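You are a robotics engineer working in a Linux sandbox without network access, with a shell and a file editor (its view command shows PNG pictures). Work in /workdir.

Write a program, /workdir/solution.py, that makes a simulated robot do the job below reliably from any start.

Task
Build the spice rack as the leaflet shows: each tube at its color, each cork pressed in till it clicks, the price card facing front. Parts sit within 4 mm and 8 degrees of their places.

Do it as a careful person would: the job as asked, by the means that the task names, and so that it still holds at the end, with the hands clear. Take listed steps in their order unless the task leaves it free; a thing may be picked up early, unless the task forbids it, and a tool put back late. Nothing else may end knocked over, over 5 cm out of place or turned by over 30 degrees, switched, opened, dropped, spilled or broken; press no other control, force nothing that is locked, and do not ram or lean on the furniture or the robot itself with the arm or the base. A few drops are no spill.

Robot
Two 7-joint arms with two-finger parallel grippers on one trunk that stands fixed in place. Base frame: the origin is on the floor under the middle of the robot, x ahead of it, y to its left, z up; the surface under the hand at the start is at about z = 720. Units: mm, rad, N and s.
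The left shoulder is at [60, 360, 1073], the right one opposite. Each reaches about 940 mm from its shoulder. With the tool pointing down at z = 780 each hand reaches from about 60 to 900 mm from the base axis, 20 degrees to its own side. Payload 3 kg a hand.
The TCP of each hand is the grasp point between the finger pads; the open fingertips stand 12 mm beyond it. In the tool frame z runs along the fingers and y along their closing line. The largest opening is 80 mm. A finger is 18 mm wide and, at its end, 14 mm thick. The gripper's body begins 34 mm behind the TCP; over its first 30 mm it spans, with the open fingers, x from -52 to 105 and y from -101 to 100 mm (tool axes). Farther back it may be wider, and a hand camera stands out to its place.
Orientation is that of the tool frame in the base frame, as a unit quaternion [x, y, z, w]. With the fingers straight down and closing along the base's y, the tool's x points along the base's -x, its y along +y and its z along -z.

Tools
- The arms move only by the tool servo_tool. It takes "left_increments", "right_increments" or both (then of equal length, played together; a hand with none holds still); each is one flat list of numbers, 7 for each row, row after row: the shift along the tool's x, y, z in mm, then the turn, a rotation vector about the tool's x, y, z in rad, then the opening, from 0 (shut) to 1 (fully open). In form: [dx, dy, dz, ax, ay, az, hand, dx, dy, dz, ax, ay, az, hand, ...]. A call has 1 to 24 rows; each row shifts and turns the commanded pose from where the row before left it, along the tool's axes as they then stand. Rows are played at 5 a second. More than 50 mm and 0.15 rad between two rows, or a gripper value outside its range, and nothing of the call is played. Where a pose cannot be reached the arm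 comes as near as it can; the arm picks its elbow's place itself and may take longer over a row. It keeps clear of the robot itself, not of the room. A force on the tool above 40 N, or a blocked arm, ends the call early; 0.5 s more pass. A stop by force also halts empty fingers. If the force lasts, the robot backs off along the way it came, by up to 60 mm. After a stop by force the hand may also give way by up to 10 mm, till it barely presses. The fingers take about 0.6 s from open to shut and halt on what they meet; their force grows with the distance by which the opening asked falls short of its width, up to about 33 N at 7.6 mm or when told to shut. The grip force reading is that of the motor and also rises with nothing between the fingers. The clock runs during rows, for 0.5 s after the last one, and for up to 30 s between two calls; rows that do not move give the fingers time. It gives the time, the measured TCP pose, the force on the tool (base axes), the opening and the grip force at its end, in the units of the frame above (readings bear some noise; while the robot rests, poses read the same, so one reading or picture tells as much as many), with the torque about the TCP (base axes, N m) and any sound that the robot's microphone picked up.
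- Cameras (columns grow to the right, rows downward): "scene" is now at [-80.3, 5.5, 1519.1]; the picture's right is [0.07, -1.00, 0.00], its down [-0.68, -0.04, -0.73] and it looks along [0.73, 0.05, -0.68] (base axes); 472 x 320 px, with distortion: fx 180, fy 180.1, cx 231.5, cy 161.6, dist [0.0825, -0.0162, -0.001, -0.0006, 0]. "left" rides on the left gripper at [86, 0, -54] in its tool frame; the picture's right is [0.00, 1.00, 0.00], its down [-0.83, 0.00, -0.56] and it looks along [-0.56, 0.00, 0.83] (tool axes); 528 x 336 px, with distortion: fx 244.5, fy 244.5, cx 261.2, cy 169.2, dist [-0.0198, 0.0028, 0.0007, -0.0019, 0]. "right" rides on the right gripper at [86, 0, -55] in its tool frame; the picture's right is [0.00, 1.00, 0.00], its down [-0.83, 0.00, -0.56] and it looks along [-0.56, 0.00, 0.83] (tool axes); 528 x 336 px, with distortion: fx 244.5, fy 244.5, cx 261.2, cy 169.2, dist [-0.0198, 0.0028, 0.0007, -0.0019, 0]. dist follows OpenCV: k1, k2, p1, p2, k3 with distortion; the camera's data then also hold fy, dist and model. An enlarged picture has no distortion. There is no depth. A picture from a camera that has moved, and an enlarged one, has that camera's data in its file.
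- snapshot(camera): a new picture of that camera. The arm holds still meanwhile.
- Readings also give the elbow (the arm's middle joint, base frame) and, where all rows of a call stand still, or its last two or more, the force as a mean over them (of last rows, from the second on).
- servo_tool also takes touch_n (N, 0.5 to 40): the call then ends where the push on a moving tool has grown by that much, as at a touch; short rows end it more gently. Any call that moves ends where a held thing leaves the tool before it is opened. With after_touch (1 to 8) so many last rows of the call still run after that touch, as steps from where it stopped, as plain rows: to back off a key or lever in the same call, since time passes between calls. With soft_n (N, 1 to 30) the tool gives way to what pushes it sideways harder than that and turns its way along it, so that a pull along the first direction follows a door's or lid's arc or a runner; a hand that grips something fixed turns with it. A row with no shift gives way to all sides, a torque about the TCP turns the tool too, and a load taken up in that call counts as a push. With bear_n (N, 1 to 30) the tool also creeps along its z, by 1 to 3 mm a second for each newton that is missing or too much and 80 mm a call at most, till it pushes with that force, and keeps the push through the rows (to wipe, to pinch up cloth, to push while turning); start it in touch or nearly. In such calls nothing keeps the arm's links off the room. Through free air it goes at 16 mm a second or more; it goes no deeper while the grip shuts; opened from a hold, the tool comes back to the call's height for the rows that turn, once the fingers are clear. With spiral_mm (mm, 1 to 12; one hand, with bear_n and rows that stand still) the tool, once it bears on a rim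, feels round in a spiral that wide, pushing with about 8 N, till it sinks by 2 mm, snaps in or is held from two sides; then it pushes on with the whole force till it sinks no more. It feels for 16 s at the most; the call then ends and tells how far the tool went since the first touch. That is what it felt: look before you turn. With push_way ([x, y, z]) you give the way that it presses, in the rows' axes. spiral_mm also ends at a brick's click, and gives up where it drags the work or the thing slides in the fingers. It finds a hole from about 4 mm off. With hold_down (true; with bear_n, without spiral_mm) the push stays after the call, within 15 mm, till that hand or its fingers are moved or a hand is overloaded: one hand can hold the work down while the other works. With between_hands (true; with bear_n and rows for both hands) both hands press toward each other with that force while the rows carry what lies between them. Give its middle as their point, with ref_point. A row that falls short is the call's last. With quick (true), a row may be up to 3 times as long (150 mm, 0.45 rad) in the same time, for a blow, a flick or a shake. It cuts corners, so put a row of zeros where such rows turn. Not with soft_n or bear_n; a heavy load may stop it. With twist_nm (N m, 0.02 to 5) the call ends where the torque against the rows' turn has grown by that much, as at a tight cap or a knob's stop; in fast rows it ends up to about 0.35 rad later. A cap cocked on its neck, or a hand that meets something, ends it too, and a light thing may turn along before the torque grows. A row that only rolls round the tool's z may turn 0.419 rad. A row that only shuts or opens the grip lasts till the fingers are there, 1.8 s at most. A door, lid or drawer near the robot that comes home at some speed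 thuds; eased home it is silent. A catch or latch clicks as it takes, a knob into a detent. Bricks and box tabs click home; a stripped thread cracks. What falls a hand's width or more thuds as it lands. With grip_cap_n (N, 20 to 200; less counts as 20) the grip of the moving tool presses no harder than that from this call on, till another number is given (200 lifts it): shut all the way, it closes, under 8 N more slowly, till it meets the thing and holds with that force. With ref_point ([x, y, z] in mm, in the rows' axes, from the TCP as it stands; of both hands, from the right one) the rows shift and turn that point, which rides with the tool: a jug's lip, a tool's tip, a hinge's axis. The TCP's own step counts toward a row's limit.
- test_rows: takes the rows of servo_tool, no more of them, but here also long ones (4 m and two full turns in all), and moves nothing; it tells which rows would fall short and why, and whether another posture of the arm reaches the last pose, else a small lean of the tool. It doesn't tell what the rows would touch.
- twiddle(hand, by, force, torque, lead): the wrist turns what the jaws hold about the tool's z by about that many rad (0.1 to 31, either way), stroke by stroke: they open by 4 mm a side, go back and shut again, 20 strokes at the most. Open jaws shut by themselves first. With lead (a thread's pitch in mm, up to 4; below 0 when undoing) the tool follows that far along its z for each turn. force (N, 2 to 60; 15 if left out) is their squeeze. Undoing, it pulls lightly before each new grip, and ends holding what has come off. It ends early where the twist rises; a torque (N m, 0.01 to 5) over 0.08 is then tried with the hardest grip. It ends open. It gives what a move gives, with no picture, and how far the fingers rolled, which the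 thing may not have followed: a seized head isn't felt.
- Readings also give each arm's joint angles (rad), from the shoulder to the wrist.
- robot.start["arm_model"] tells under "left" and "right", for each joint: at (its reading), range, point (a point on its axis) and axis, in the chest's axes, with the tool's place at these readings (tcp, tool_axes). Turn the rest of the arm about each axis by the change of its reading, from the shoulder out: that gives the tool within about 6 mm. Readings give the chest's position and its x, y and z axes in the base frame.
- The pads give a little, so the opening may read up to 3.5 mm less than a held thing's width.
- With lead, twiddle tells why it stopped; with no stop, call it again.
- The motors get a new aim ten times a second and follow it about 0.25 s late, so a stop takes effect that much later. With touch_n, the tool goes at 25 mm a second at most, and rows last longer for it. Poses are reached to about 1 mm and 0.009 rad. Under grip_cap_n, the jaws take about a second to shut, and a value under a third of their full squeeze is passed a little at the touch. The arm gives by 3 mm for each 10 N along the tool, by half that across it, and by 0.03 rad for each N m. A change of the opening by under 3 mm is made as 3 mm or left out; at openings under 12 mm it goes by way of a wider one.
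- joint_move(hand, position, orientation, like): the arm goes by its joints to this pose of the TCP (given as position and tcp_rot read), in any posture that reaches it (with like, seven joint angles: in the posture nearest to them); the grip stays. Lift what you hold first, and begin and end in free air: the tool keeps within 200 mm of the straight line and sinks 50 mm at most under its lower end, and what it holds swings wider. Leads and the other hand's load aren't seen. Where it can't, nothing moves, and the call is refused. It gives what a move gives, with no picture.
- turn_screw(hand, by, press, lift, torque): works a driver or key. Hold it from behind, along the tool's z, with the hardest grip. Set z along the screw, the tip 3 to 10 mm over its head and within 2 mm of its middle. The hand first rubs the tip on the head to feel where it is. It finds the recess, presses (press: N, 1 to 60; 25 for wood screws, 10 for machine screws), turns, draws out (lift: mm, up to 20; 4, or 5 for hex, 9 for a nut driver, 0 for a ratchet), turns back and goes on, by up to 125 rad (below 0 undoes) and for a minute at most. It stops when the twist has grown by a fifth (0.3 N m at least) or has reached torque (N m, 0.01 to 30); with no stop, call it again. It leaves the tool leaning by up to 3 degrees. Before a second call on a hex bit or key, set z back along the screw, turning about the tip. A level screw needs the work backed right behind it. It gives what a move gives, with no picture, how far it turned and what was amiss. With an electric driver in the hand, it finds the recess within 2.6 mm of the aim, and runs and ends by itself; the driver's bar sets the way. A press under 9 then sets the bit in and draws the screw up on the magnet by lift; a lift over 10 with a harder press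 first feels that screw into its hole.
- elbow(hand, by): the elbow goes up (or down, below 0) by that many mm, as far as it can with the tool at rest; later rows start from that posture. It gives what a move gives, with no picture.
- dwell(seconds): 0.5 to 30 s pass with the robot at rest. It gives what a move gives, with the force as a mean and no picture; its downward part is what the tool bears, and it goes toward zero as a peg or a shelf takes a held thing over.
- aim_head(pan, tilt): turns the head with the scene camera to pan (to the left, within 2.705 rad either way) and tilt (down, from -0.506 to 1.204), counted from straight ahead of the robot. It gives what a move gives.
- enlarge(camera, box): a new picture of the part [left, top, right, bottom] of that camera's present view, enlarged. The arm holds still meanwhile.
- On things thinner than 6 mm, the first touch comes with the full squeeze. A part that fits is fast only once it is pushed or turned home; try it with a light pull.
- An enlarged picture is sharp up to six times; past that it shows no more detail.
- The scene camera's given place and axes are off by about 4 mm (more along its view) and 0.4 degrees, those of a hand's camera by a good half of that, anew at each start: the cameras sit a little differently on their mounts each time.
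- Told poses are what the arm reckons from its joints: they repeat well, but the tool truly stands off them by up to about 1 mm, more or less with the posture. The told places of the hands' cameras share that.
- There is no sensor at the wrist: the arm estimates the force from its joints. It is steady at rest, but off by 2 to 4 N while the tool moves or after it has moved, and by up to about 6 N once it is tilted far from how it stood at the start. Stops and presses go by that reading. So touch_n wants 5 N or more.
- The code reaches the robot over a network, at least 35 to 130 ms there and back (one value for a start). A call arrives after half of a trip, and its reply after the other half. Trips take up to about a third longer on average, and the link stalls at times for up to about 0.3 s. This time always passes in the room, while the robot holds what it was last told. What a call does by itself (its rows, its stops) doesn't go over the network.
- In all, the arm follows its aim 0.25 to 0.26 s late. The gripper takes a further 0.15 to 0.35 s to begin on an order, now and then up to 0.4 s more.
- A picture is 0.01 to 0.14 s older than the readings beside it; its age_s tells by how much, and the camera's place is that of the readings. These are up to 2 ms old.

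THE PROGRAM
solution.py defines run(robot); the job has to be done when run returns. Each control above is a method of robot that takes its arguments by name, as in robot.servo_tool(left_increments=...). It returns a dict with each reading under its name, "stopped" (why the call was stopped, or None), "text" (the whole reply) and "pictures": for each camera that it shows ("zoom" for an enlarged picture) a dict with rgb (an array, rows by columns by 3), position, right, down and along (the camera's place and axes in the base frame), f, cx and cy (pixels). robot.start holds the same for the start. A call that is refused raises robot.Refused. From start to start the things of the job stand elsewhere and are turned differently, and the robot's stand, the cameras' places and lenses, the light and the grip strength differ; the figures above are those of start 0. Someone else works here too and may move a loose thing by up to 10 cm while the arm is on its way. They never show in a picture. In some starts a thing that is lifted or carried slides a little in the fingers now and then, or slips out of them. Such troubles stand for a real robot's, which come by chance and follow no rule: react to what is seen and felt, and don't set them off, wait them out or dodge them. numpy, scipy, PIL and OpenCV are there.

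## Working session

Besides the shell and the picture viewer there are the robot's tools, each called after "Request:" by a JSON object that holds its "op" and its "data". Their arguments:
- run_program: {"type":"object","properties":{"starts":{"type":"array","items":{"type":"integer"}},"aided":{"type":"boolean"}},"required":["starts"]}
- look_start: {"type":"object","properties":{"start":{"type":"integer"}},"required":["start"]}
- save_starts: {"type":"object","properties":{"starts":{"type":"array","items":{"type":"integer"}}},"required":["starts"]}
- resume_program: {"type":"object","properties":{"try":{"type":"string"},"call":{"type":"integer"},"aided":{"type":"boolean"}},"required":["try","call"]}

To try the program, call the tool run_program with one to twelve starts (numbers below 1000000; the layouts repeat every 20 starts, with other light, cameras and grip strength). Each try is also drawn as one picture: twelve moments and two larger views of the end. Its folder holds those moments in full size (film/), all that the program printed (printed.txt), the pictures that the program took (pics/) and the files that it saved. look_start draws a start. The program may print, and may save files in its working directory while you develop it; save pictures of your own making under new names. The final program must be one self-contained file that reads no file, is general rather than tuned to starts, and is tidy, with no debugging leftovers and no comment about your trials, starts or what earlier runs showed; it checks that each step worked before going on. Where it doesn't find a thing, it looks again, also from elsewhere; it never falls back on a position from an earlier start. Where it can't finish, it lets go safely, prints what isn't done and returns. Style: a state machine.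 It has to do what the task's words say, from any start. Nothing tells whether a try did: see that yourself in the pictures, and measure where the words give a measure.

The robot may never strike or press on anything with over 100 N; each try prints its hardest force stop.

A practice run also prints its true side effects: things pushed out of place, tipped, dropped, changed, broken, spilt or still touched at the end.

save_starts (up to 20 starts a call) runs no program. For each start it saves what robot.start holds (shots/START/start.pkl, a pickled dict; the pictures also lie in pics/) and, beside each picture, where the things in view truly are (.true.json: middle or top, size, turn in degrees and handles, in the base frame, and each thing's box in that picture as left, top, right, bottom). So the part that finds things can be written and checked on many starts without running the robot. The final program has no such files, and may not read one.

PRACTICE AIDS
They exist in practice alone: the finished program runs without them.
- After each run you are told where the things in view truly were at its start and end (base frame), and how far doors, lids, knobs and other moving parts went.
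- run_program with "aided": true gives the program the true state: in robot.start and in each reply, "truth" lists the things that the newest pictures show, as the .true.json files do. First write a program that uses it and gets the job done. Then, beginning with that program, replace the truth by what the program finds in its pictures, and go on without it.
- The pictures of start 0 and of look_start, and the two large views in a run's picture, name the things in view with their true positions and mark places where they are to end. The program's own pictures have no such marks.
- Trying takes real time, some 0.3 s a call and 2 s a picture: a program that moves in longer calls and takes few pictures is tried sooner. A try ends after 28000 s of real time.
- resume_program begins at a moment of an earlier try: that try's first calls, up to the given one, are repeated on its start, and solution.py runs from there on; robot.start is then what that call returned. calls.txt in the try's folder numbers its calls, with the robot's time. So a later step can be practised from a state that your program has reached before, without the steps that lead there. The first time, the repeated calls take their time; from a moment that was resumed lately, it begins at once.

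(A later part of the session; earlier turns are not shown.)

```bash
cd /workdir; cat src/a_geo.py src/b_vis.py
```

```text
"""Builds the spice rack in the leaflet's order: ends, rail, tubes, corks, price card.

Every part is found and measured by fitting its outline to the hand cameras' pictures.
While one hand carries a part, the other looks at it from the side, so that a part which
has slid in the fingers is still set in straight.  Lengths are in mm, angles in degrees.
"""
import itertools
from contextlib import suppress
from copy import copy
from dataclasses import dataclass
from enum import Enum, auto
from functools import cached_property

import cv2
import numpy as np
from numpy.linalg import inv, norm
from scipy.ndimage import map_coordinates
from scipy.optimize import least_squares, linear_sum_assignment
from scipy.spatial.transform import Rotation

X, Y, Z = np.eye(3)


# ---------------------------------------------------------------- poses (4 x 4 matrices)

def frame(position=(0, 0, 0), axes=np.eye(3)):
    pose = np.eye(4)
    pose[:3, :3], pose[:3, 3] = axes, position
    return pose


def turn(axis, degrees=1.0):
    return frame(axes=Rotation.from_rotvec(np.multiply(axis, degrees), degrees=True).as_matrix())


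def moved(pose, step, basis):
    """The pose after a step (shift, then rotation vector) along and about the basis' axes."""
    return basis @ frame(step[:3]) @ turn(step[3:]) @ inv(basis) @ pose


def raised(pose, height):
    return frame(height * Z) @ pose


def place(pose, points):
    return np.asarray(points, float) @ pose[:3, :3].T + pose[:3, 3]


def spot(pose):
    return pose[:3, 3]


def unit(vectors):
    return vectors / np.maximum(norm(vectors, axis=-1, keepdims=True), 1e-9)


def bearing(vector):
    return np.degrees(np.arctan2(vector[1], vector[0]))


def angle_between(a, b):
    return np.degrees(np.arccos(np.clip(a @ b, -1, 1)))


def lean_of(pose):
    return angle_between(pose[:3, 2], Z)


def rotation_vector(pose):
    return Rotation.from_matrix(pose[:3, :3]).as_rotvec(degrees=True)


def wrapped(degrees, period=360):
    return (degrees + period / 2) % period - period / 2


def attitude(heading, pitch):
    """Fingers down, camera toward the heading; a positive pitch lifts the camera's side."""
    return turn(Z, heading) @ turn(Y, -pitch) @ turn(X, 180)


# ---------------------------------------------------------------- shapes
# An outline is an array of rows: point, direction of the edge, and the way out of the
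# shape's colour (zero where the edge is no part of the coloured silhouette).

def line(start, end, outward=(0, 0, 0)):
    start, end = np.asarray(start, float), np.asarray(end, float)
    length = norm(end - start)
    count = int(np.clip(length / 3, 1, 24))
    points = start + np.outer((np.arange(count) + 1) / (count + 1), end - start)
    return np.hstack([points, np.tile([*(end - start) / length, *outward], (count, 1))])


def ring(centre, diameter, count=24):
    angles = np.arange(count) * 2 * np.pi / count
    radial = np.stack([np.cos(angles), np.sin(angles), 0 * angles], axis=1)
    return np.hstack([centre + radial * diameter / 2, np.cross(Z, radial), 0 * radial])


def oblong(centre, depth, width):
    corners = [np.add(centre, (a * depth / 2, b * width / 2, 0))
               for a, b in ((-1, -1), (1, -1), (1, 1), (-1, 1))]
    return np.vstack([line(corners[i - 1], corners[i]) for i in range(4)])


class Box:
    clear = False

    def __init__(self, centre, size):
        self.centre, self.half = np.array(centre, float), np.array(size, float) / 2

    def contains(self, points, margin=0.0):
        return (abs(points - self.centre) < self.half + margin).all(axis=-1)

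    def outline(self, eye):
        rows = []
        for along, first, second in ((X, Y, Z), (Y, Z, X), (Z, X, Y)):
            for a, b in itertools.product((first, -first), (second, -second)):
                middle = self.centre + (a + b) * self.half
                facing = [(eye - middle) @ side > 0 for side in (a, b)]
                if any(facing):
                    outward = 0 * a if all(facing) else b if facing[0] else a
                    rows.append(line(middle - along * self.half, middle + along * self.half, outward))
        return np.vstack(rows) if rows else np.empty((0, 9))


class Cylinder:
    def __init__(self, bottom, top, diameter, clear=False):
        self.centre = Z * (bottom + top) / 2
        self.half = np.array([diameter, diameter, top - bottom]) / 2
        self.clear = clear

    def contains(self, points, margin=0.0):
        offset = points - self.centre
        return ((norm(offset[..., :2], axis=-1) < self.half[0] + margin)
                & (abs(offset[..., 2]) < self.half[2] + margin))

    def outline(self, eye):
        radius, rows = self.half[0], []
        for cap in (Z, -Z):
            middle = self.centre + cap * self.half
            rim = ring(middle, 2 * radius)
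            radial = (rim[:, :3] - middle) / radius
            wall_seen = ((eye - rim[:, :3]) * radial).sum(axis=1) > 0
            cap_seen = (eye - middle) @ cap > 0
            rim[:, 6:] = (radial if cap_seen else cap) * (wall_seen != cap_seen)[:, None]
            rows.append(rim[wall_seen | cap_seen])
        distance = norm(eye[:2])
        if distance > radius:
            for side in (-1, 1):
                radial = turn(Z, bearing(eye) + side * np.degrees(np.arccos(radius / distance)))[:3, 0]
                middle = self.centre + radius * radial
                rows.append(line(middle - Z * self.half, middle + Z * self.half, radial))
        rows = np.vstack(rows)
        rows[:, 6:] *= not self.clear
        return rows


class Shape:
    """Solids, the edges of holes in their top, and core points that show the shape's colour."""

    def __init__(self, solids, marks=(), core=()):
        self.solids, self.marks, self.core = solids, list(marks), np.reshape(core, (-1, 3))
        self.low = np.min([s.centre - s.half for s in solids], axis=0)
        self.high = np.max([s.centre + s.half for s in solids], axis=0)
        self.radius = norm(np.maximum(-self.low, self.high))

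    @cached_property
    def edge_points(self):
        return np.vstack([solid.outline(np.full(3, far))[:, :3] for solid in self.solids for far in (-1e3, 1e3)])

    def lowest(self, pose):
        return place(pose, self.edge_points)[:, 2].min()

    def meets(self, other, pose, margin):
        """Whether the other shape, at this pose in the own frame, comes within the margin."""
        return norm(spot(pose)) < self.radius + other.radius + margin and (
            self.contains(place(pose, other.edge_points), margin).any()
            or other.contains(place(inv(pose), self.edge_points), margin).any())

    def contains(self, points, margin=0.0):
        return np.any([solid.contains(points, margin) for solid in self.solids], axis=0)

    def hides(self, points, eye):
        rays = unit(eye - points)
        nearest = -(points * rays).sum(axis=1)
        close = (norm(points + nearest[:, None] * rays, axis=1) < self.radius) & (nearest > -self.radius)
        hidden = np.zeros(len(points), bool)
        if close.any():
            steps = np.maximum(nearest[close, None] + np.linspace(-1, 1, 60) * self.radius, 1.0)
            samples = points[close, None] + steps[..., None] * rays[close, None]
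            hidden[close] = np.any([solid.contains(samples, -0.3) for solid in self.solids if not solid.clear], axis=(0, 2))
        return hidden

    def outline(self, eye):
        rows = np.vstack([solid.outline(eye) for solid in self.solids]
                         + [mark for mark in self.marks if eye[2] > mark[0, 2]])
        rows = rows[~self.hides(rows[:, :3], eye)]
        beyond = rows[:, :3] + rows[:, 6:]
        rows[self.contains(beyond, 0.1) | self.hides(beyond, eye), 6:] = 0
        return rows


def covered(points, things):
    """Which of the points lie in, over or under one of the things, given as shapes with their poses."""
    return np.any([shape.contains(place(inv(pose), points * (1, 1, 0) + spot(pose) * Z), 7) for shape, pose in things], axis=0)


PALM = [Box((0, 0, -47), (38, 204, 26)), Box((0, 0, -90), (62, 204, 60)), Box((-39, 0, -67), (26, 40, 42))]
HAND_BODY = Shape(PALM + [Box((88, 0, -58), (34, 44, 42))])


def fingers(gap):
    return [Box((0, side * (gap / 2 + out), z), (19, thick, length))
            for side in (-1, 1) for out, thick, z, length in ((7, 15, 1.5, 22), (20, 14, -22, 26))]


def hand_shape(gap):
    return Shape(fingers(gap) + PALM)


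class Fingertips(Shape):
    """The open fingers as their own camera sees them: the edges of the black pads and white backs."""
    EDGES = ((40, 9.6, 53, 9.6), (40, -5.1, 50, -5.1), (49.1, 9, 49.1, -5), (54.2, 9, 54.2, -5))

    def outline(self, eye):
        return np.vstack([line((9, side * y0, z0), (9, side * y1, z1)) for y0, z0, y1, z1 in self.EDGES for side in (-1, 1)])


FINGERTIPS = Fingertips(fingers(80))
HOLES = 34.0 * (3.5 - np.arange(8))
END_SLOTS = (-152.0, 152.0)
ROW, CARD_SLOT = 12.0, -30.0

BASE = Shape([Box((0, 0, 0), (86, 332, 18))],
             [ring((ROW, y, 9), 23.5, 12) for y in HOLES]
             + [oblong((ROW, y, 9), 31.5, 13.3) for y in END_SLOTS] + [oblong((CARD_SLOT, 0, 9), 4.2, 62)],
             [(x, y, 9) for x in (-36, -12, 36) for y in (-158, -100, -50, 50, 100, 158)])
RAIL = Shape([Box((0, 0, 0), (52, 332, 8))],
             [ring((0, y, 4), 23.8, 12) for y in HOLES] + [oblong((0, y, 4), 32, 13.5) for y in END_SLOTS],
             [(x, y, 4) for x in (-20, 20) for y in (-160, -100, -35, 35, 100, 160)])
END = Shape([Box((0, 0, 0), (52, 12, 50)), Box((0, 0, 30.5), (30, 12, 11)), Box((0, 0, -30.5), (30, 12, 11))],
            core=[(x, 0, z) for x in (-21, 0, 21) for z in (0, 21)])
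TUBE = Shape([Cylinder(-50, 35, 22), Cylinder(35, 50, 22, clear=True)], [ring(35 * Z, 17.4), ring(50 * Z, 17.4)],
             [(x, y, 31) for x in (-3, 3) for y in (-3, 3)] + [(0, 0, z) for z in range(-16, 25, 8)])
CORK = Shape([Cylinder(-2, 11, 24.2), Cylinder(-12, -2, 16.6)], [ring(12 * Z, 22)],
             [(x, y, 8) for x in (-6, 6) for y in (-6, 6)])
HOLDER = Shape([Cylinder(-30, 0, 90)])
CARD = Shape([Box((0, 0, 0), (3, 60, 50))], core=[(0, y, z) for y in (-26, 0, 26) for z in (-5, 24.5)])

# Colours: log(red / green), log(blue / green) and log brightness, all less the green board's.
WOOD, WALNUT, WHITE = (0.58, -0.17, 0.45), (0.66, -0.05, 0.0), (0.34, 0.14, 0.5)
SPICES = {"yellow": (0.68, -0.92, 0.0), "red": (1.3, -0.03, -0.35), "green": (0.04, -0.7, -0.15),
          "cream": (0.42, 0.0, 0.55), "brown": (0.69, -0.03, -0.45), "pink": (0.6, 0.15, 0.55),
          "black": (0.35, 0.18, -0.6), "purple": (0.92, 0.65, -0.3)}


# ---------------------------------------------------------------- seeing

SEEN, PLAINLY_SEEN = 0.3, 0.45    # the least scores of an outline that is really there


@dataclass
class Camera:
    """What has been learnt of one hand's camera: its pose on the hand and the board's colour in it."""
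    mount: np.ndarray
    board: np.ndarray = None


class View:
    """One undistorted picture, with the pose of the hand that took it and the things that may hide a part."""
    DIRECTIONS = 8

    def __init__(self, picture, camera, hand, blockers=()):
        self.camera, self.hand, self.blockers = camera, hand, list(blockers)
        self.focal, self.centre = picture["f"], np.array([picture["cx"], picture["cy"]], float)
        rgb = np.asarray(picture["rgb"], np.float32)[..., :3]
        self.size = np.array(rgb.shape[1::-1])
        self.tone = 100 * np.log(cv2.GaussianBlur(rgb, (0, 0), 0.8) + 20)
        red, green, blue = cv2.split(np.log(cv2.GaussianBlur(rgb, (0, 0), 1.0) + 6))
        self.colours = np.dstack([red - green, blue - green, (red + green + blue) / 3])
        self.cache = {}

    @property
    def pose(self):
        return self.hand @ self.camera.mount

    def project(self, points):
        local = place(inv(self.pose), points)
        return self.centre + self.focal * local[..., :2] / np.maximum(local[..., 2:], 1.0)

    def pixel_size(self, point):
        return max(place(inv(self.pose), point)[2], 30.0) / self.focal

    def on_plane(self, pixels, height):
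        rays = np.column_stack([(pixels - self.centre) / self.focal, np.ones(len(pixels))]) @ self.pose[:3, :3].T
        return spot(self.pose) + rays * (height - spot(self.pose)[2]) / np.minimum(rays[:, 2:], -0.05)

    def sees(self, points, others=()):
        pixels = self.project(points)
        seen = ((pixels > 3) & (pixels < self.size - 4)).all(axis=1)
        for shape, pose in [*self.blockers, *others]:
            back = inv(pose)
            seen[seen] = ~shape.hides(place(back, points[seen]), place(back, spot(self.pose)))
        return seen

    def sample(self, image, pixels, *layer):
        column, row = np.moveaxis(np.clip(np.rint(pixels), 0, self.size - 1).astype(np.intp), -1, 0)
        return image[(row, column, *layer)]

    def board_pixels(self):
        red, blue = self.colours[..., 0], self.colours[..., 1]
        return (red < -0.17) & (blue > -0.38) & (blue < 0.05) & (self.colours[..., 2] > 3.5)

    def colour_at(self, points):
        return np.median(self.sample(self.colours, self.project(points)), axis=0) - self.camera.board

    def likeness(self, colour):
        """Per pixel, 0 to 1: how like the colour it is, pale or vivid; with no colour, how unlike the board."""
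        if colour not in self.cache:
            hue = np.array(colour or (0, 0))[:2]
            tint = (hue - WHITE[:2]) * bool(colour)
            offset = self.colours[..., :2] - self.camera.board[:2] - hue
            vivid = np.clip(offset @ tint / (tint @ tint + 1e-6), -0.25, 0.25)
            distance = norm(offset - vivid[..., None] * tint, axis=2)
            like = 1 / (1 + (distance / max(0.15, 0.25 * norm(tint))) ** 4)
            self.cache[colour] = (like if colour else 1 - like).astype(np.float32)
        return self.cache[colour]

    def edge_maps(self, tolerance):
        """Per pixel and direction, 0 to 255: the strength of an edge within so many pixels."""
        tolerance = int(np.clip(round(tolerance), 0, 10))
        if tolerance not in self.cache:
            blur = 0.5 + 0.2 * tolerance
            tone = cv2.GaussianBlur(self.tone, (0, 0), blur)
            dx, dy = (cv2.Sobel(tone, cv2.CV_32F, *order) * (1 + blur) / 12 for order in ((1, 0), (0, 1)))
            angles = np.arange(self.DIRECTIONS) * np.pi / self.DIRECTIONS
            slopes = np.dstack([norm(dx * np.cos(a) + dy * np.sin(a), axis=2) for a in angles])
            excess = np.maximum(slopes - 2 * np.roll(slopes, self.DIRECTIONS // 2, axis=2) - 1, 0)
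            strength = np.rint(255 * excess / (excess + 5)).astype(np.uint8)
            disc = cv2.getStructuringElement(cv2.MORPH_ELLIPSE, (2 * tolerance + 1,) * 2)
            self.cache[tolerance] = cv2.GaussianBlur(cv2.dilate(strength, disc), (0, 0), blur)
        return self.cache[tolerance]

    def outline(self, shape, pose, floor=-np.inf, others=()):
        rows = shape.outline(place(inv(pose), spot(self.pose)))
        points = place(pose, rows[:, :3])
        return rows[self.sees(points, others) & (points[:, 2] > floor)]

    def trace(self, outline, pose):
        """The outline in the picture: its pixels, their normals, and which way is out (1, -1 or 0)."""
        pixels = self.project(place(pose, outline[:, :3]))
        along = unit(self.project(place(pose, outline[:, :3] + 0.1 * outline[:, 3:6])) - pixels)
        normals = along[:, ::-1] * (1, -1)
        outward = self.project(place(pose, outline[:, :3] + outline[:, 6:])) - pixels
        return pixels, normals, np.sign(np.round((outward * normals).sum(axis=1), 6))

    def agreement(self, outline, colour, pose, shifts, tolerance):
        """For each shift of the pose, the outline's summed support by edges and colour."""
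        _, normals, outward = self.trace(outline, pose)
        pixels = self.project(place(pose, outline[:, :3]) + shifts[:, None])
        scale = self.pixel_size(spot(pose))
        layer = np.rint(np.arctan2(normals[:, 1], normals[:, 0]) * self.DIRECTIONS / np.pi).astype(int)
        edges = self.sample(self.edge_maps(tolerance / scale), pixels, layer % self.DIRECTIONS)
        rim = outward != 0
        across = (normals * outward[:, None])[rim] * max((tolerance + 0.8) / scale, 2)
        like = self.likeness(colour)
        contrast = self.sample(like, pixels[:, rim] - across) - self.sample(like, pixels[:, rim] + across)
        return edges.sum(axis=1) / 255 + 0.5 * contrast.sum(axis=1)

    def edges(self, outline, pose, reach):
        """Outline points with an edge within reach, and for each the plane from the lens through it."""
        pixels, normals, _ = self.trace(outline, pose)
        span = max(reach / self.pixel_size(spot(pose)), 1.5)
        offsets = np.arange(-np.ceil(span) - 1.5, np.ceil(span) + 1.6, 0.5)
        probes = pixels[:, None] + offsets[:, None] * normals[:, None]
        along = normals[:, None, ::-1] * (1, -1)
        profile = np.stack([np.mean([map_coordinates(self.tone[..., channel], (probes + k * along).T[::-1],
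                                                     order=1, mode="nearest").T for k in (-1.5, 0, 1.5)], axis=0)
                            for channel in range(3)], axis=-1)
        slope, offsets = norm(profile[:, 2:] - profile[:, :-2], axis=2), offsets[1:-1]
        before, here, after = slope[:, :-2], slope[:, 1:-1], slope[:, 2:]
        peaks = here * (here >= before) * (here > after) / (1 + (offsets[1:-1] / span) ** 2)
        best = np.arange(len(pixels)), peaks.argmax(axis=1)
        bend = np.minimum(before[best] - 2 * here[best] + after[best], -1e-6)
        offset = offsets[1:-1][best[1]] + 0.25 * np.clip((before[best] - after[best]) / bend, -2, 2)
        found = peaks[best] > 2.5
        pixels = pixels + offset[:, None] * normals
        planes = np.column_stack([normals, -((pixels - self.centre) * normals).sum(axis=1) / self.focal])
        return outline[found, :3], unit(planes[found])

    def misfit(self, pose, points, planes, scale=0.3):
        """The distances of the points from their planes, those beyond the scale counted lightly."""
        scale = max(scale, 0.5 * self.pixel_size(spot(pose)))
        distance = (place(inv(self.pose) @ pose, points) * planes).sum(axis=1) / scale
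        return 0.4 * np.sign(distance) * np.sqrt(np.log1p(distance ** 2))


@dataclass
class Fit:
    pose: np.ndarray
    score: float


class Matcher:
    """Fits a shape of one colour to some views; the floor and the other shapes may hide some of it."""

    def __init__(self, shape, colour, views, floor=-np.inf, others=()):
        self.shape, self.colour, self.views = shape, colour, views
        self.floor, self.others = floor, others

    def outlines(self, pose):
        pairs = [(view, view.outline(self.shape, pose, self.floor, self.others)) for view in self.views]
        return [(view, outline) for view, outline in pairs if len(outline) > 8]

    def scores(self, outlines, pose, shifts, tolerance):
        total = sum(view.agreement(outline, self.colour, pose, shifts, tolerance) for view, outline in outlines)
        return total / (20 + sum(len(outline) for _, outline in outlines)) * np.ones(len(shifts))

    def score(self, pose):
        return self.scores(self.outlines(pose), pose, np.zeros((1, 3)), 0.4)[0]

    def share(self, pose):
        """How much of what the views show of the shape's core has its colour."""
        core = place(pose, self.shape.core)
        likeness = np.concatenate([view.sample(view.likeness(self.colour), view.project(core[view.sees(core, self.others)]))
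                                   for view in self.views])
        return likeness.mean() if len(likeness) else 0.0

    def confirms(self, fit):
        return fit.score > SEEN and self.share(fit.pose) > 0.2

    def guesses(self, pose, basis, spans, count, grid=2.0):
        """The best few fits on a grid that spans so far along and about the basis' axes."""
        lever = self.shape.radius + norm(spot(pose) - spot(basis))
        steps = [grid] * 3 + [np.degrees(1.3 * grid / lever)] * 3
        ranges = [step * np.arange(-(span // step), span // step + 1) for span, step in zip(spans, steps)]
        shifts = np.array(list(itertools.product(*ranges[:3]))) @ basis[:3, :3].T
        outlines = [(view, rows[::1 + len(rows) // 160]) for view, rows in self.outlines(pose)]
        poses = [moved(pose, (0, 0, 0, *spin), basis) for spin in itertools.product(*ranges[3:])]
        scores = np.array([self.scores(outlines, turned, shifts, grid / 2) for turned in poses])
        corners = np.array([self.shape.low, self.shape.high])
        best = []
        for index in np.argsort(-scores, axis=None)[:300]:
            guess = frame(shifts[index % len(shifts)]) @ poses[index // len(shifts)]
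            if all(abs(place(guess, corners) - place(other.pose, corners)).max() > 1.6 * grid for other in best):
                best.append(Fit(guess, scores.flat[index]))
            if len(best) == count:
                break
        return best

    def refine(self, start, basis, slack):
        """Draws the outline onto the edges; slack is how far it may well move along and about each axis."""
        pose, step, slack = start, np.zeros(6), np.array(slack, float)
        for reach in (2.0, 1.2, 0.8):
            seen = [(view, view.edges(outline, pose, reach)) for view, outline in self.outlines(pose)]

            def errors(values):
                trial = moved(start, values * slack, basis)
                return np.concatenate([view.misfit(trial, *edges) for view, edges in seen] + [values])

            step = least_squares(errors, step, method="lm", xtol=1e-3, ftol=1e-3).x
            pose = moved(start, step * slack, basis)
        return Fit(pose, self.score(pose))

    def fit(self, pose, spans, slack, basis=None, count=3, grid=2.0):
        basis = frame(spot(pose)) if basis is None else basis
        fits = [self.refine(guess.pose, basis, slack) for guess in self.guesses(pose, basis, spans, count, grid)]
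        return max(fits, key=lambda fit: fit.score)

    def seeds(self, points, rests, count):
        """The likeliest poses among the shape's rests set at these points, by colour and top edges."""
        middle = np.mean(place(rests[0], self.shape.core), axis=0)
        looks = [(view, view.sees(points + middle, self.others)) for view in self.views]
        witnesses = sum(seen.astype(float) for _, seen in looks) + 0.05
        found = []
        for rest in rests:
            core, share = place(rest, self.shape.core), np.zeros(len(points))
            for view, seen in looks:
                share[seen] += view.sample(view.likeness(self.colour), view.project(points[seen, None] + core)).mean(axis=1)
            likely, merit = share > 0.6 * witnesses, np.zeros(len(points))
            top = self.shape.outline(place(inv(rest), 2000 * Z))
            for view, seen in looks:
                if (likely & seen).any():
                    origin = points[likely & seen].mean(axis=0)
                    merit[likely & seen] += view.agreement(top, self.colour, frame(origin) @ rest,
                                                           points[likely & seen] - origin, 2.5) / len(top)
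            found += [(merit[i] / (witnesses[i] + 0.2), frame(points[i]) @ rest) for i in np.flatnonzero(likely)]
        seeds = []
        for _, seed in sorted(found, key=lambda pair: -pair[0]):
            if len(seeds) < count and all(norm(spot(seed) - spot(other)) > 11 for other in seeds):
                seeds.append(seed)
        return seeds


def centre_camera(camera, views):
    """Shifts the camera on its hand to where its views show the open fingers in their true place."""
    shifts = []
    for view in map(copy, views):
        view.blockers = []
        fit = Matcher(FINGERTIPS, None, [view]).fit(view.hand, (7, 7, 7, 0, 0, 0), (5, 5, 5, 0, 0, 0), grid=1)
        shifts.append(spot(inv(fit.pose) @ view.hand))
    camera.mount = frame(np.median(shifts, axis=0)) @ camera.mount


def calibrate(cameras, views, base):
    """Turns the cameras about their fingertips till their views agree on the base; gives its pose."""
    fits = [(view, Matcher(BASE, WOOD, [view]).fit(base, (10, 10, 0, 0, 0, 1), (5, 5, 3, 0.5, 0.5, 1), count=1))
            for view in views]
    sightings = [(view, view.edges(view.outline(BASE, fit.pose), fit.pose, 0.8)) for view, fit in fits if fit.score > SEEN]
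    mounts = [camera.mount for camera in cameras]

    def apply(values):
        for camera, mount, error in zip(cameras, mounts, values[6:].reshape(-1, 3)):
            camera.mount = turn(0.25 * error) @ mount
        return moved(base, values[:6] * (10, 10, 10, 0.05, 0.05, 2), frame(spot(base)))

    def errors(values):
        pose = apply(values)
        return np.concatenate([view.misfit(pose, *edges, 0.8) for view, edges in sightings] + [values])

    return apply(least_squares(errors, np.zeros(6 + 3 * len(cameras)), method="lm").x)


def name_colours(colours, names):
    """Gives each of the colours a different one of the spices' names."""
    colours, known = np.reshape(colours, (-1, 3)), np.array([SPICES[name] for name in names])
    differences = colours[:, None] - known
    if len(colours) > 4:
        differences[..., 2] -= np.median(colours[:, 2]) - np.median(known[:, 2])
    _, order = linear_sum_assignment(norm(differences * (1, 1, 0.5), axis=2))
    return [names[index] for index in order]
```

```bash
cd /workdir; cat src/c_arm.py; sed -n 1,330p src/d_job.py
```

```text
# ---------------------------------------------------------------- moving

class Trouble(Exception):
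    """A move was refused, stopped or fell short."""


class Link:
    """The robot's controls and their newest readings."""

    def __init__(self, robot):
        self.robot, self.readings = robot, robot.start

    def move(self, control, **arguments):
        try:
            self.readings = getattr(self.robot, control)(**arguments)
        except self.robot.Refused as refusal:
            raise Trouble(str(refusal)) from refusal
        return self.readings

    def picture(self, side, box):
        reply = self.robot.enlarge(camera=side, box=box)
        self.readings = {**self.readings, **reply}
        return reply["pictures"]["zoom"]


class Arm:
    ROWS, ROW_TURN, FULL_GAP = 24, 8.0, 80.0
    PAUSE = [[0] * 6] * 2
    ROLLED_OVER = 2.0    # rad of the forearm's joint, past which the wrist may meet its limits
    WRIST, WRIST_OFFSET, STRETCH = 207.0, 88.0, 719.0

    def __init__(self, link, side):
        self.link, self.side = link, side
        self.sign = 1 if side == "left" else -1
        start = link.readings
        self.shoulder = np.add(start["chest position"], start["arm_model"][side]["point"][0])
        picture = start["pictures"][side]
        axes = Rotation.from_matrix(np.transpose([picture[key] for key in ("right", "down", "along")]))
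        self.camera = Camera(inv(self.pose) @ frame(picture["position"], axes.as_matrix()))
        self.lens = View(picture, self.camera, self.pose)
        self.aim, self.opening, self.first_joints = self.pose, self.FULL_GAP, self.joints
        self.trim = np.eye(4)    # the error of the told pose, as far as it is known while the arm rests
        self.clicked = False

    @property
    def pose(self):
        readings = self.link.readings
        return frame(readings[self.side + "_position"], Rotation.from_quat(readings[self.side + "_tcp_rot"]).as_matrix())

    @property
    def gap(self):
        return self.link.readings[self.side + "_finger_gap"]

    @property
    def joints(self):
        return self.link.readings[self.side + "_joint angles"]

    def bearing_to(self, point):
        return bearing(point - self.shoulder)

    def spare_reach(self, pose):
        """How much farther the arm could stretch at this pose."""
        fingers = pose[:3, 2]
        wrist = spot(pose) - self.WRIST * fingers - self.shoulder
        return self.STRETCH - np.hypot(wrist @ fingers, norm(np.cross(wrist, fingers)) - self.WRIST_OFFSET)

    def middle_twist(self, pose):
        return self.bearing_to(spot(pose)) - 55 * self.sign

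    def spare_twist(self, pose):
        """How much farther the wrist could turn at this pose."""
        return 150 - abs(self.coordinates(pose)[6] - self.middle_twist(pose))

    def coordinates(self, pose):
        """Position, lean from the vertical and twist about it, the twist wound within the wrist's range."""
        lean = unit(np.cross(-Z, pose[:3, 2])) * angle_between(-Z, pose[:3, 2])
        twist = bearing(-(turn(-lean) @ pose)[:3, 0])
        middle = self.middle_twist(pose)
        return np.array([*spot(pose), *lean, middle + wrapped(twist - middle)])

    def rows_to(self, target, step):
        start, end = self.coordinates(self.aim), self.coordinates(target)
        change = end - start
        count = int(max(norm(change[:3]) / step, (norm(change[3:6]) + abs(change[6])) / self.ROW_TURN)) + 1
        poses = [frame(c[:3]) @ turn(c[3:6]) @ attitude(c[6] + 180, 0) for c in np.linspace(start, end, count + 1)]
        steps = [inv(before) @ after for before, after in zip(poses, poses[1:])]
        return [[*spot(s), *np.radians(rotation_vector(s))] for s in steps]

    def play(self, rows, **options):
        """Plays rows of increments; tells whether something stopped them."""
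        self.trim = np.eye(4)
        for first in range(0, len(rows), self.ROWS):
            flat = [float(v) for row in rows[first:first + self.ROWS] for v in (*row, self.opening / self.FULL_GAP)]
            reply = self.link.move("servo_tool", **{self.side + "_increments": flat}, **options)
            sounds = [text for text in reply["text"].splitlines() if text.startswith("heard")]
            self.clicked |= any("snap" in sound or "click" in sound for sound in sounds)
            if reply["stopped"]:
                return True
        return False

    def reckon(self, target):
        """Updates the estimate of the commanded pose; tells whether the tool is at the target."""
        error = inv(target) @ self.pose
        arrived = norm(spot(error)) < 3 and norm(rotation_vector(error)) < 2
        self.aim = target @ frame(0.4 * spot(error)) @ turn(0.4 * rotation_vector(error)) if arrived else self.pose
        return arrived

    def go(self, target, step=45.0, exact=True, **options):
        for _ in range(2):
            stopped = self.play(self.rows_to(target, step) + self.PAUSE, **options)
            arrived = self.reckon(target)
            if stopped:
                raise Trouble(self.link.readings["stopped"])
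            if arrived or (not exact and norm(spot(self.pose) - spot(target)) < 20):
                return
        raise Trouble(f"the {self.side} hand does not reach {np.round(spot(target))}")

    def settle(self, target, point):
        """Goes to the target and trims till the point, which rides with the tool, is there as well."""
        self.go(target, 5.0, touch_n=12)
        for _ in range(3):
            miss = point - place(self.pose @ inv(target), point)
            if norm(miss[:2]) < 0.35:
                break
            self.aim = frame(miss) @ self.aim
            self.play([[*miss @ self.pose[:3, :3], 0, 0, 0]])

    def feel(self, shift, force, step=3.0):
        """Moves by the shift till the push has grown by the force; tells whether it did."""
        target = frame(shift) @ self.aim
        touched = self.play(self.rows_to(target, step), touch_n=force)
        self.aim = frame(spot(self.pose), target[:3, :3]) if touched else target
        return touched

    def spiral(self, width, force):
        """Feels round for a hole under the held part and pushes the part down into it."""
        self.play(self.PAUSE, spiral_mm=width, bear_n=force, push_way=(-Z @ self.pose[:3, :3]).tolist())
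        self.aim = frame(spot(self.pose), self.aim[:3, :3])

    def grip(self, opening, **options):
        self.opening = opening
        self.play(self.PAUSE, **options)

    def unwind(self, height):
        """Takes the arm aside, high above the work, and back to its first posture."""
        self.play(self.rows_to(raised(self.aim, max(height - spot(self.aim)[2], 0)), 30) + self.PAUSE)
        aside = frame((520, 330 * self.sign, height)) @ attitude(180, 0)
        self.link.move("joint_move", hand=self.side, position=spot(aside).tolist(), like=self.first_joints,
                       orientation=Rotation.from_matrix(aside[:3, :3]).as_quat().tolist())
        self.reckon(aside)

    def travel(self, target, height):
        """Up to the height, across, and down to the target."""
        if abs(self.joints[4]) > self.ROLLED_OVER:
            self.unwind(height + 110)
        here = self.aim
        if norm(spot(target)[:2] - spot(here)[:2]) > 20 or norm(rotation_vector(inv(here) @ target)) > 20:
            if spot(here)[2] < height - 5:
                self.go(raised(here, height - spot(here)[2]), exact=False)
            if spot(target)[2] < height - 5:
                self.go(raised(target, height - spot(target)[2]), exact=False)
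        self.go(target)

    def box_around(self, point, span):
        """The part of the camera's picture that shows so many mm around the point."""
        self.lens.hand = self.pose
        size = self.lens.size
        half = size / 2 * np.clip(span / self.lens.pixel_size(point) / size[1], 1 / 6, 1)
        middle = np.clip(self.lens.project(point), half, size - half)
        return [int(round(value)) for value in (*middle - half, *middle + half)]


# ---------------------------------------------------------------- the kit

@dataclass(frozen=True)
class Kind:
    name: str
    shape: Shape
    count: int
    width: float      # between the pads
    room: float       # beside each pad as the fingers come and go
    sunk: float       # how deep it stands in its holder
    symmetry: float   # the least turn about the vertical that leaves it looking the same; 0 if round
    grips: tuple      # heading against the part, pitch, and the grasp point ahead of and above its middle
    rescues: tuple = ()    # the grips for a part that has fallen over, its x axis up

    @cached_property
    def fingertips(self):
        return Shape(fingers(self.width + 2 * self.room)[::2])


def lying_grips(above):
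    """Grips that only move a lying part: they leave no room to stand it up."""
    return (0, -70, 5.5, above), (0, -90, 5, above), (180, 90, -5, above), (180, 110, -5.5, above)


ENDS = Kind("end", END, 2, 12, 10, 12, 180, ((0, 12, 2, 24), (0, 40, -10, 16)))
RAILS = Kind("rail", RAIL, 1, 52, 10, 0, 180, ((-90, 25, 0, 4), (90, 25, 0, 4)))
TUBES = Kind("tube", TUBE, 8, 22, 5, 26, 0, ((0, 30, -3, 42),), ((0, -45, 5.5, 42), *lying_grips(0)))
CORKS = Kind("cork", CORK, 8, 24, 5, 10, 0, ((0, 30, -1.5, 15.5), (0, 36, -2, 15.5), (0, 22, 0, 15.5)),
             ((0, -45, 5.5, 13), *lying_grips(7), (0, -135, 1.5, -5)))
CARDS = Kind("card", CARD, 1, 60, 8, 16, 360, ((0, 45, -3, 15),))
COLOURS = {"end": WALNUT, "rail": WOOD, "cork": WOOD, "card": WHITE, **SPICES}


@dataclass(eq=False)
class Place:
    """Where a part goes, in the rack or in a holder; depth is its way from the mouth to the seat."""
    name: str
    kind: Kind
    pose: np.ndarray
    depth: float
    in_rack: bool = True
    attempts: int = 0
    rechecked: bool = False

    def holds(self, pose, within=15):
        return pose is not None and norm(spot(pose) - spot(self.pose)) < within

    def seats(self, pose):
        return self.holds(pose, 4) and lean_of(pose) < 6


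@dataclass(eq=False)
class Part:
    name: str
    kind: Kind
    pose: np.ndarray = None    # None while it is in a hand or lost
    sunk: float = 0.0
    at: Place = None           # its place in the rack, once it is seated there

    @property
    def fallen(self):
        return self.pose is not None and lean_of(self.pose) > UPRIGHT


@dataclass
class Transfer:
    part: Part
    goal: Place
    arm: Arm
    hold: np.ndarray    # the part in the tool's frame
    pick: np.ndarray    # the part's pose as it is taken
    seat: np.ndarray    # and as it is to end
    grasped: np.ndarray = None    # the tool's pose as it took the part
    misses: int = 0

    @property
    def corking(self):
        return self.part.kind is CORKS and self.goal.in_rack

    @property
    def held_pose(self):
        return self.arm.pose @ self.hold

    @property
    def load(self):
        return self.part.kind.shape, self.held_pose


class State(Enum):
    SURVEY = auto()
    CHOOSE = auto()
    SEARCH = auto()
    LOCATE = auto()
    GRASP = auto()
    CARRY = auto()
    ALIGN = auto()
    INSERT = auto()
    PRESS = auto()
    RELEASE = auto()
    TAMP = auto()
    VERIFY = auto()
    PUT_BACK = auto()
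    RECOVER = auto()
    INSPECT = auto()
    FINISH = auto()


TABLE_HEIGHT = 720.0
LOOKOUTS = ((540, 220, 1020), (480, 380, 1060), (620, 160, 1060))
VANTAGES = ((0, 300), (0, 320), (-25, 300), (15, 360))
TOUCH = 7.0
LOOK_HEIGHT = 55.0
MOST_MISSES, MOST_ATTEMPTS, MOST_TROUBLES = 3, 8, 12
BETWEEN_TUBES = (55, 45)    # headings at which the fingers pass the next tubes in the row
SEATED = 5.5
UPRIGHT = 20.0
TRAVEL_HEIGHT = 200.0
SUPPORTS = (0, 13, 26)      # heights over the board, each within a few mm, at which a fallen part may rest
BENCH_POSES = ((0, 90), (-30, 90), (30, 90), (180, 115))    # heading and lean in which a fallen part is laid down


# ---------------------------------------------------------------- the job

class Builder:
    def __init__(self, robot):
        self.link = Link(robot)
        self.arms = [Arm(self.link, "left"), Arm(self.link, "right")]
        self.base = self.ground = self.job = None
        self.parts, self.places, self.holders = [], [], []
        self.troubles = self.searches = 0
        self.in_doubt = False

    def run(self):
        state = State.SURVEY
        while state:
            try:
                state = getattr(self, state.name.lower())()
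            except Trouble as trouble:
                print(f"{state.name.lower()}: {trouble}")
                self.troubles += 1
                state = None if state is State.FINISH else State.RECOVER if self.troubles < MOST_TROUBLES else State.FINISH
        self.report()

    # ---- looking

    @property
    def board(self):
        return spot(self.base)[2] + BASE.low[2]

    def other(self, arm):
        return self.arms[arm is self.arms[0]]

    def look(self, arm, point=None, span=np.inf):
        point = place(arm.pose, 100 * Z) if point is None else point
        picture = self.link.picture(arm.side, arm.box_around(point, span))
        return View(picture, arm.camera, arm.trim @ arm.pose, [(hand_shape(each.gap), each.pose) for each in self.arms])

    def scene(self, without=None):
        """The shapes and poses of the base and of the parts whose places are known."""
        return [(BASE, self.base)] + [(part.kind.shape, part.pose) for part in self.parts
                                      if part is not without and part.pose is not None]

    def matcher(self, part, views, floor=-np.inf):
        return Matcher(part.kind.shape, COLOURS[part.name], views, floor, self.scene(part)[1:])

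    def travel(self, arm, target):
        arm.travel(target, self.board + TRAVEL_HEIGHT)

    def stand_by(self, arm):
        """Takes the arm to its side, from where its camera overlooks the rack."""
        station = self.base @ frame((-235, 370 * arm.sign, 210)) @ attitude(180 - 55 * arm.sign, -45)
        if norm(spot(arm.pose) - spot(station)) > 5:
            self.travel(arm, station)

    def look_down(self, arm, point, heading, height):
        pose = frame((point[0], point[1], self.board + height)) @ attitude(heading, 30) @ frame(-spot(arm.camera.mount))
        self.travel(arm, pose)
        return self.look(arm, np.array([point[0], point[1], self.board]), 0.95 * height)

    def scan(self, arm):
        """Views from above of the arm's half of the board."""
        low, high = self.ground.min(axis=0), self.ground.max(axis=0)
        middle, half = (low + high) / 2, (high - low) / 2
        swing, height = VANTAGES[self.searches % len(VANTAGES)]
        views = [self.look_down(arm, middle + half * (ahead, aside * arm.sign, 0), (heading + swing) * arm.sign, height)
                 for ahead, aside, heading in ((-0.3, 0.68, 0), (0.35, 0.68, 0), (0.3, 0.15, -45), (-0.3, 0.15, -20))]
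        self.stand_by(arm)
        return views

    def find_board(self, views):
        """Learns the board's colour in each camera; gives a grid of the points on it."""
        corners = []
        for view in views:
            mask = cv2.morphologyEx(view.board_pixels().astype(np.uint8), cv2.MORPH_OPEN, np.ones((5, 5)))
            count, labels, stats, _ = cv2.connectedComponentsWithStats(mask)
            if count < 2 or stats[1:, cv2.CC_STAT_AREA].max() < 0.03 * mask.size:
                return None
            board = labels == 1 + stats[1:, cv2.CC_STAT_AREA].argmax()
            view.camera.board = np.median(view.colours[board], axis=0)
            corners.append(view.on_plane(cv2.convexHull(np.argwhere(board)[:, ::-1])[:, 0], TABLE_HEIGHT + 10))
        low, high = np.vstack(corners).min(axis=0), np.vstack(corners).max(axis=0)
        return np.array([(x, y, 0) for x in np.arange(low[0], high[0], 4) for y in np.arange(low[1], high[1], 4)])

    def find_base(self, views, heights, rise):
        """The base's pose, its middle within the rise of one of the heights; None if it isn't seen."""
        matcher = Matcher(BASE, WOOD, views)
        points = np.vstack([self.ground[::3] + height * Z for height in heights])
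        seeds = matcher.seeds(points, [turn(Z, heading) for heading in range(-40, 41, 4)], 5)
        fits = [matcher.fit(seed, (12, 20, rise, 0, 0, 2), (5, 5, rise / 2, 0, 0, 2), count=1, grid=4) for seed in seeds]
        best = max(fits, key=lambda fit: fit.score, default=None)
        return best.pose if best and best.score > SEEN else None

    def find_standing(self, kind, views):
        """The poses of parts of this kind that stand in their holders, leaving out the known ones."""
        known = self.scene()
        height = self.board - kind.shape.low[2] + (12 if kind is RAILS else 1)
        points = self.ground[~covered(self.ground, known)] + height * Z
        matcher = Matcher(kind.shape, COLOURS.get(kind.name), views, height + kind.shape.low[2] + kind.sunk, known)
        spin = np.degrees(8 / kind.shape.high[:2].max())
        rests = [turn(Z, heading) for heading in np.arange(-90, 90, spin)] if kind.symmetry else [np.eye(4)]
        spans = (8, 8, 0, 0, 0, spin if kind.symmetry else 0)
        guesses = [matcher.guesses(seed, frame(spot(seed)), spans, 1)[0].pose
                   for seed in matcher.seeds(points, rests, 5 + 4 * kind.count)]
        slack = (3, 3, 3, 0, 0, 3 if kind.symmetry else 0)
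        fits = [matcher.refine(guess, frame(spot(guess)), slack) for guess in guesses]
        poses = []
        for fit in sorted(fits, key=lambda fit: -fit.score):
            if fit.score > SEEN and not any(kind.shape.meets(shape, inv(fit.pose) @ pose, 4) for shape, pose in known):
                poses.append(fit.pose)
                known = known + [(kind.shape, fit.pose)]
        return poses

    def find_fallen(self, part, views):
        """The likeliest poses of a round part that lies, leans or stands outside its holder."""
        shape, known = part.kind.shape, self.scene()
        matcher = Matcher(shape, COLOURS[part.name], views, others=known)

        def rests(*leans):
            poses = [turn(Z, heading) @ turn(Y, -lean) for lean in leans for heading in range(0, 360, 18 if lean % 180 else 360)]
            return [raised(pose, -shape.lowest(pose)) for pose in poses]

        ground = self.ground[~covered(self.ground, known[1:])]
        points = np.vstack([ground + (self.board + support) * Z for support in SUPPORTS])
        feet = [spot(seed) - spot(poses[0]) for poses in (rests(90), rests(0)) for seed in matcher.seeds(points, poses, 6)]
        feet = [foot for index, foot in enumerate(feet) if all(norm(foot - other) > 15 for other in feet[:index])]
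        starts = [frame(foot) @ rest for foot in feet for rest in rests(0, 62, 90, 180)]
        guesses = [matcher.guesses(start, frame(spot(start)), (9, 9, 6, 0, 0, 0), 1, grid=3)[0] for start in starts]
        fits = [matcher.fit(guess.pose, (4, 2, 4, 10, 16, 0), (4, 3, 3, 6, 6, 0), guess.pose, count=1)
                for guess in sorted(guesses, key=lambda guess: -guess.score)[:8]]
        return [fit.pose for fit in fits if matcher.confirms(fit) and not covered(spot(fit.pose), known[1:])
                and not shape.meets(BASE, inv(fit.pose) @ self.base, -5)]

    def find_lost(self, part, views):
        """Looks for the part where it was being taken to, and all over the board."""
        goals = [goal for goal in self.open_places() if goal.name == part.name and goal.attempts]
        poses = [self.sight(part, goal, views) for goal in goals]
        poses += self.find_fallen(part, views) if part.kind.rescues else []
        part.pose = max((pose for pose in poses if pose is not None), key=self.matcher(part, views).score, default=None)
        part.sunk = 0
        for goal in goals:
            if goal.holds(part.pose):
                part.sunk, part.at = goal.depth, goal if part.kind is not CORKS and goal.seats(part.pose) else None

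    def take_stock(self, views):
        """Looks in the views for the parts whose places aren't known."""
        for kind in (RAILS, ENDS, CARDS, CORKS, TUBES):
            missing = [part for part in self.parts if part.kind is kind and part.pose is None]
            poses = self.find_standing(kind, views) if missing else []
            holders = [holder for holder in self.holders if holder.kind is kind]
            if kind.rescues and len(holders) >= kind.count:
                poses = [pose for pose in poses if any(holder.holds(pose, 7) for holder in holders)]
            poses = poses[:len(missing)]
            if not poses:
                continue
            if kind is TUBES:
                names = name_colours([self.spice_colour(pose, views) for pose in poses], [p.name for p in missing])
                missing = [next(part for part in missing if part.name == name) for name in names]
            height = np.median([spot(pose)[2] for pose in poses])
            for part, pose in zip(missing, poses):
                part.pose, part.sunk = raised(pose, height - spot(pose)[2]), kind.sunk
                if kind is CARDS and not self.shows_print(part.pose):
                    part.pose = part.pose @ turn(Z, 180)
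                if not any(holder.holds(part.pose) for holder in self.holders):
                    self.holders.append(Place(kind.name, kind, part.pose, kind.sunk, in_rack=False))

    def sight(self, part, goal, views):
        """The part's pose if the views show it in the place, seated or not; else None."""
        kind = part.kind
        lean, spin = 2 * (kind is not CORKS), 2 * bool(kind.symmetry)
        floor = spot(goal.pose)[2] + kind.shape.low[2] + min(goal.depth, 12) * (kind is not RAILS)
        matcher = self.matcher(part, views, floor)
        fit = matcher.fit(raised(goal.pose, 5), (2, 2, 8, 0, 0, 0), (2, 2, 2, lean, lean, spin))
        return fit.pose if matcher.confirms(fit) else None

    def measure_hold(self, job, views):
        """Finds how the part lies in the fingers: it may have slid between the pads, or swung as well."""
        hand, matcher = job.arm.pose, self.matcher(job.part, views)
        slid = matcher.fit(job.held_pose, (16, 0, 20, 0, 0, 0), (5, 0.5, 5, 0.15, 0, 0.15), hand)
        swung = matcher.fit(job.held_pose, (16, 0, 20, 0, 22, 0), (5, 0.5, 5, 0.15, 5, 0.15), hand)
        fit = swung if swung.score > slid.score + 1.8 / job.part.kind.shape.radius else slid
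        if fit.score > SEEN:
            job.hold = inv(hand) @ fit.pose

    def sees_rack(self, arm, held=()):
        """Whether the arm sees the base in its place; trims the arm's view so that they agree."""
        view = self.look(arm, spot(self.base), 210)
        matcher = Matcher(BASE, WOOD, [view], others=[*self.scene()[1:], *held])
        fit = matcher.fit(self.base, (0, 0, 0, 0.8, 0.8, 0), (0, 0, 0, 0.4, 0.4, 0.1), view.pose, count=2)
        if fit.score > PLAINLY_SEEN:
            arm.trim = self.base @ inv(fit.pose) @ arm.trim
        return fit.score > PLAINLY_SEEN

    def find_rack(self, views):
        """Finds the rack again, which stands loose, and takes its places and parts along."""
        found = self.find_base(views, [spot(self.base)[2]], 0)
        if found is not None:
            for each in self.places + [part for part in self.parts if part.at]:
                each.pose = found @ inv(self.base) @ each.pose
            self.base = found

    def find_mouth(self, job, views):
        """Whether the views show the cork's tube, which leans a little; puts the seat over its mouth."""
        tube = min((part for part in self.parts if part.kind is TUBES and part.at),
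                   key=lambda part: norm(spot(part.pose) - spot(job.seat)))
        matcher = Matcher(TUBE, COLOURS[tube.name], views, spot(tube.at.pose)[2] + 26, [*self.scene(tube)[1:], job.load])
        fit = matcher.fit(tube.at.pose, (4, 4, 0, 0, 0, 0), (3, 3, 0.7, 0, 0, 0), count=5, grid=1)
        if fit.score > SEEN:
            job.goal.pose[:2, 3] = job.seat[:2, 3] = spot(fit.pose)[:2]
        return fit.score > SEEN
```

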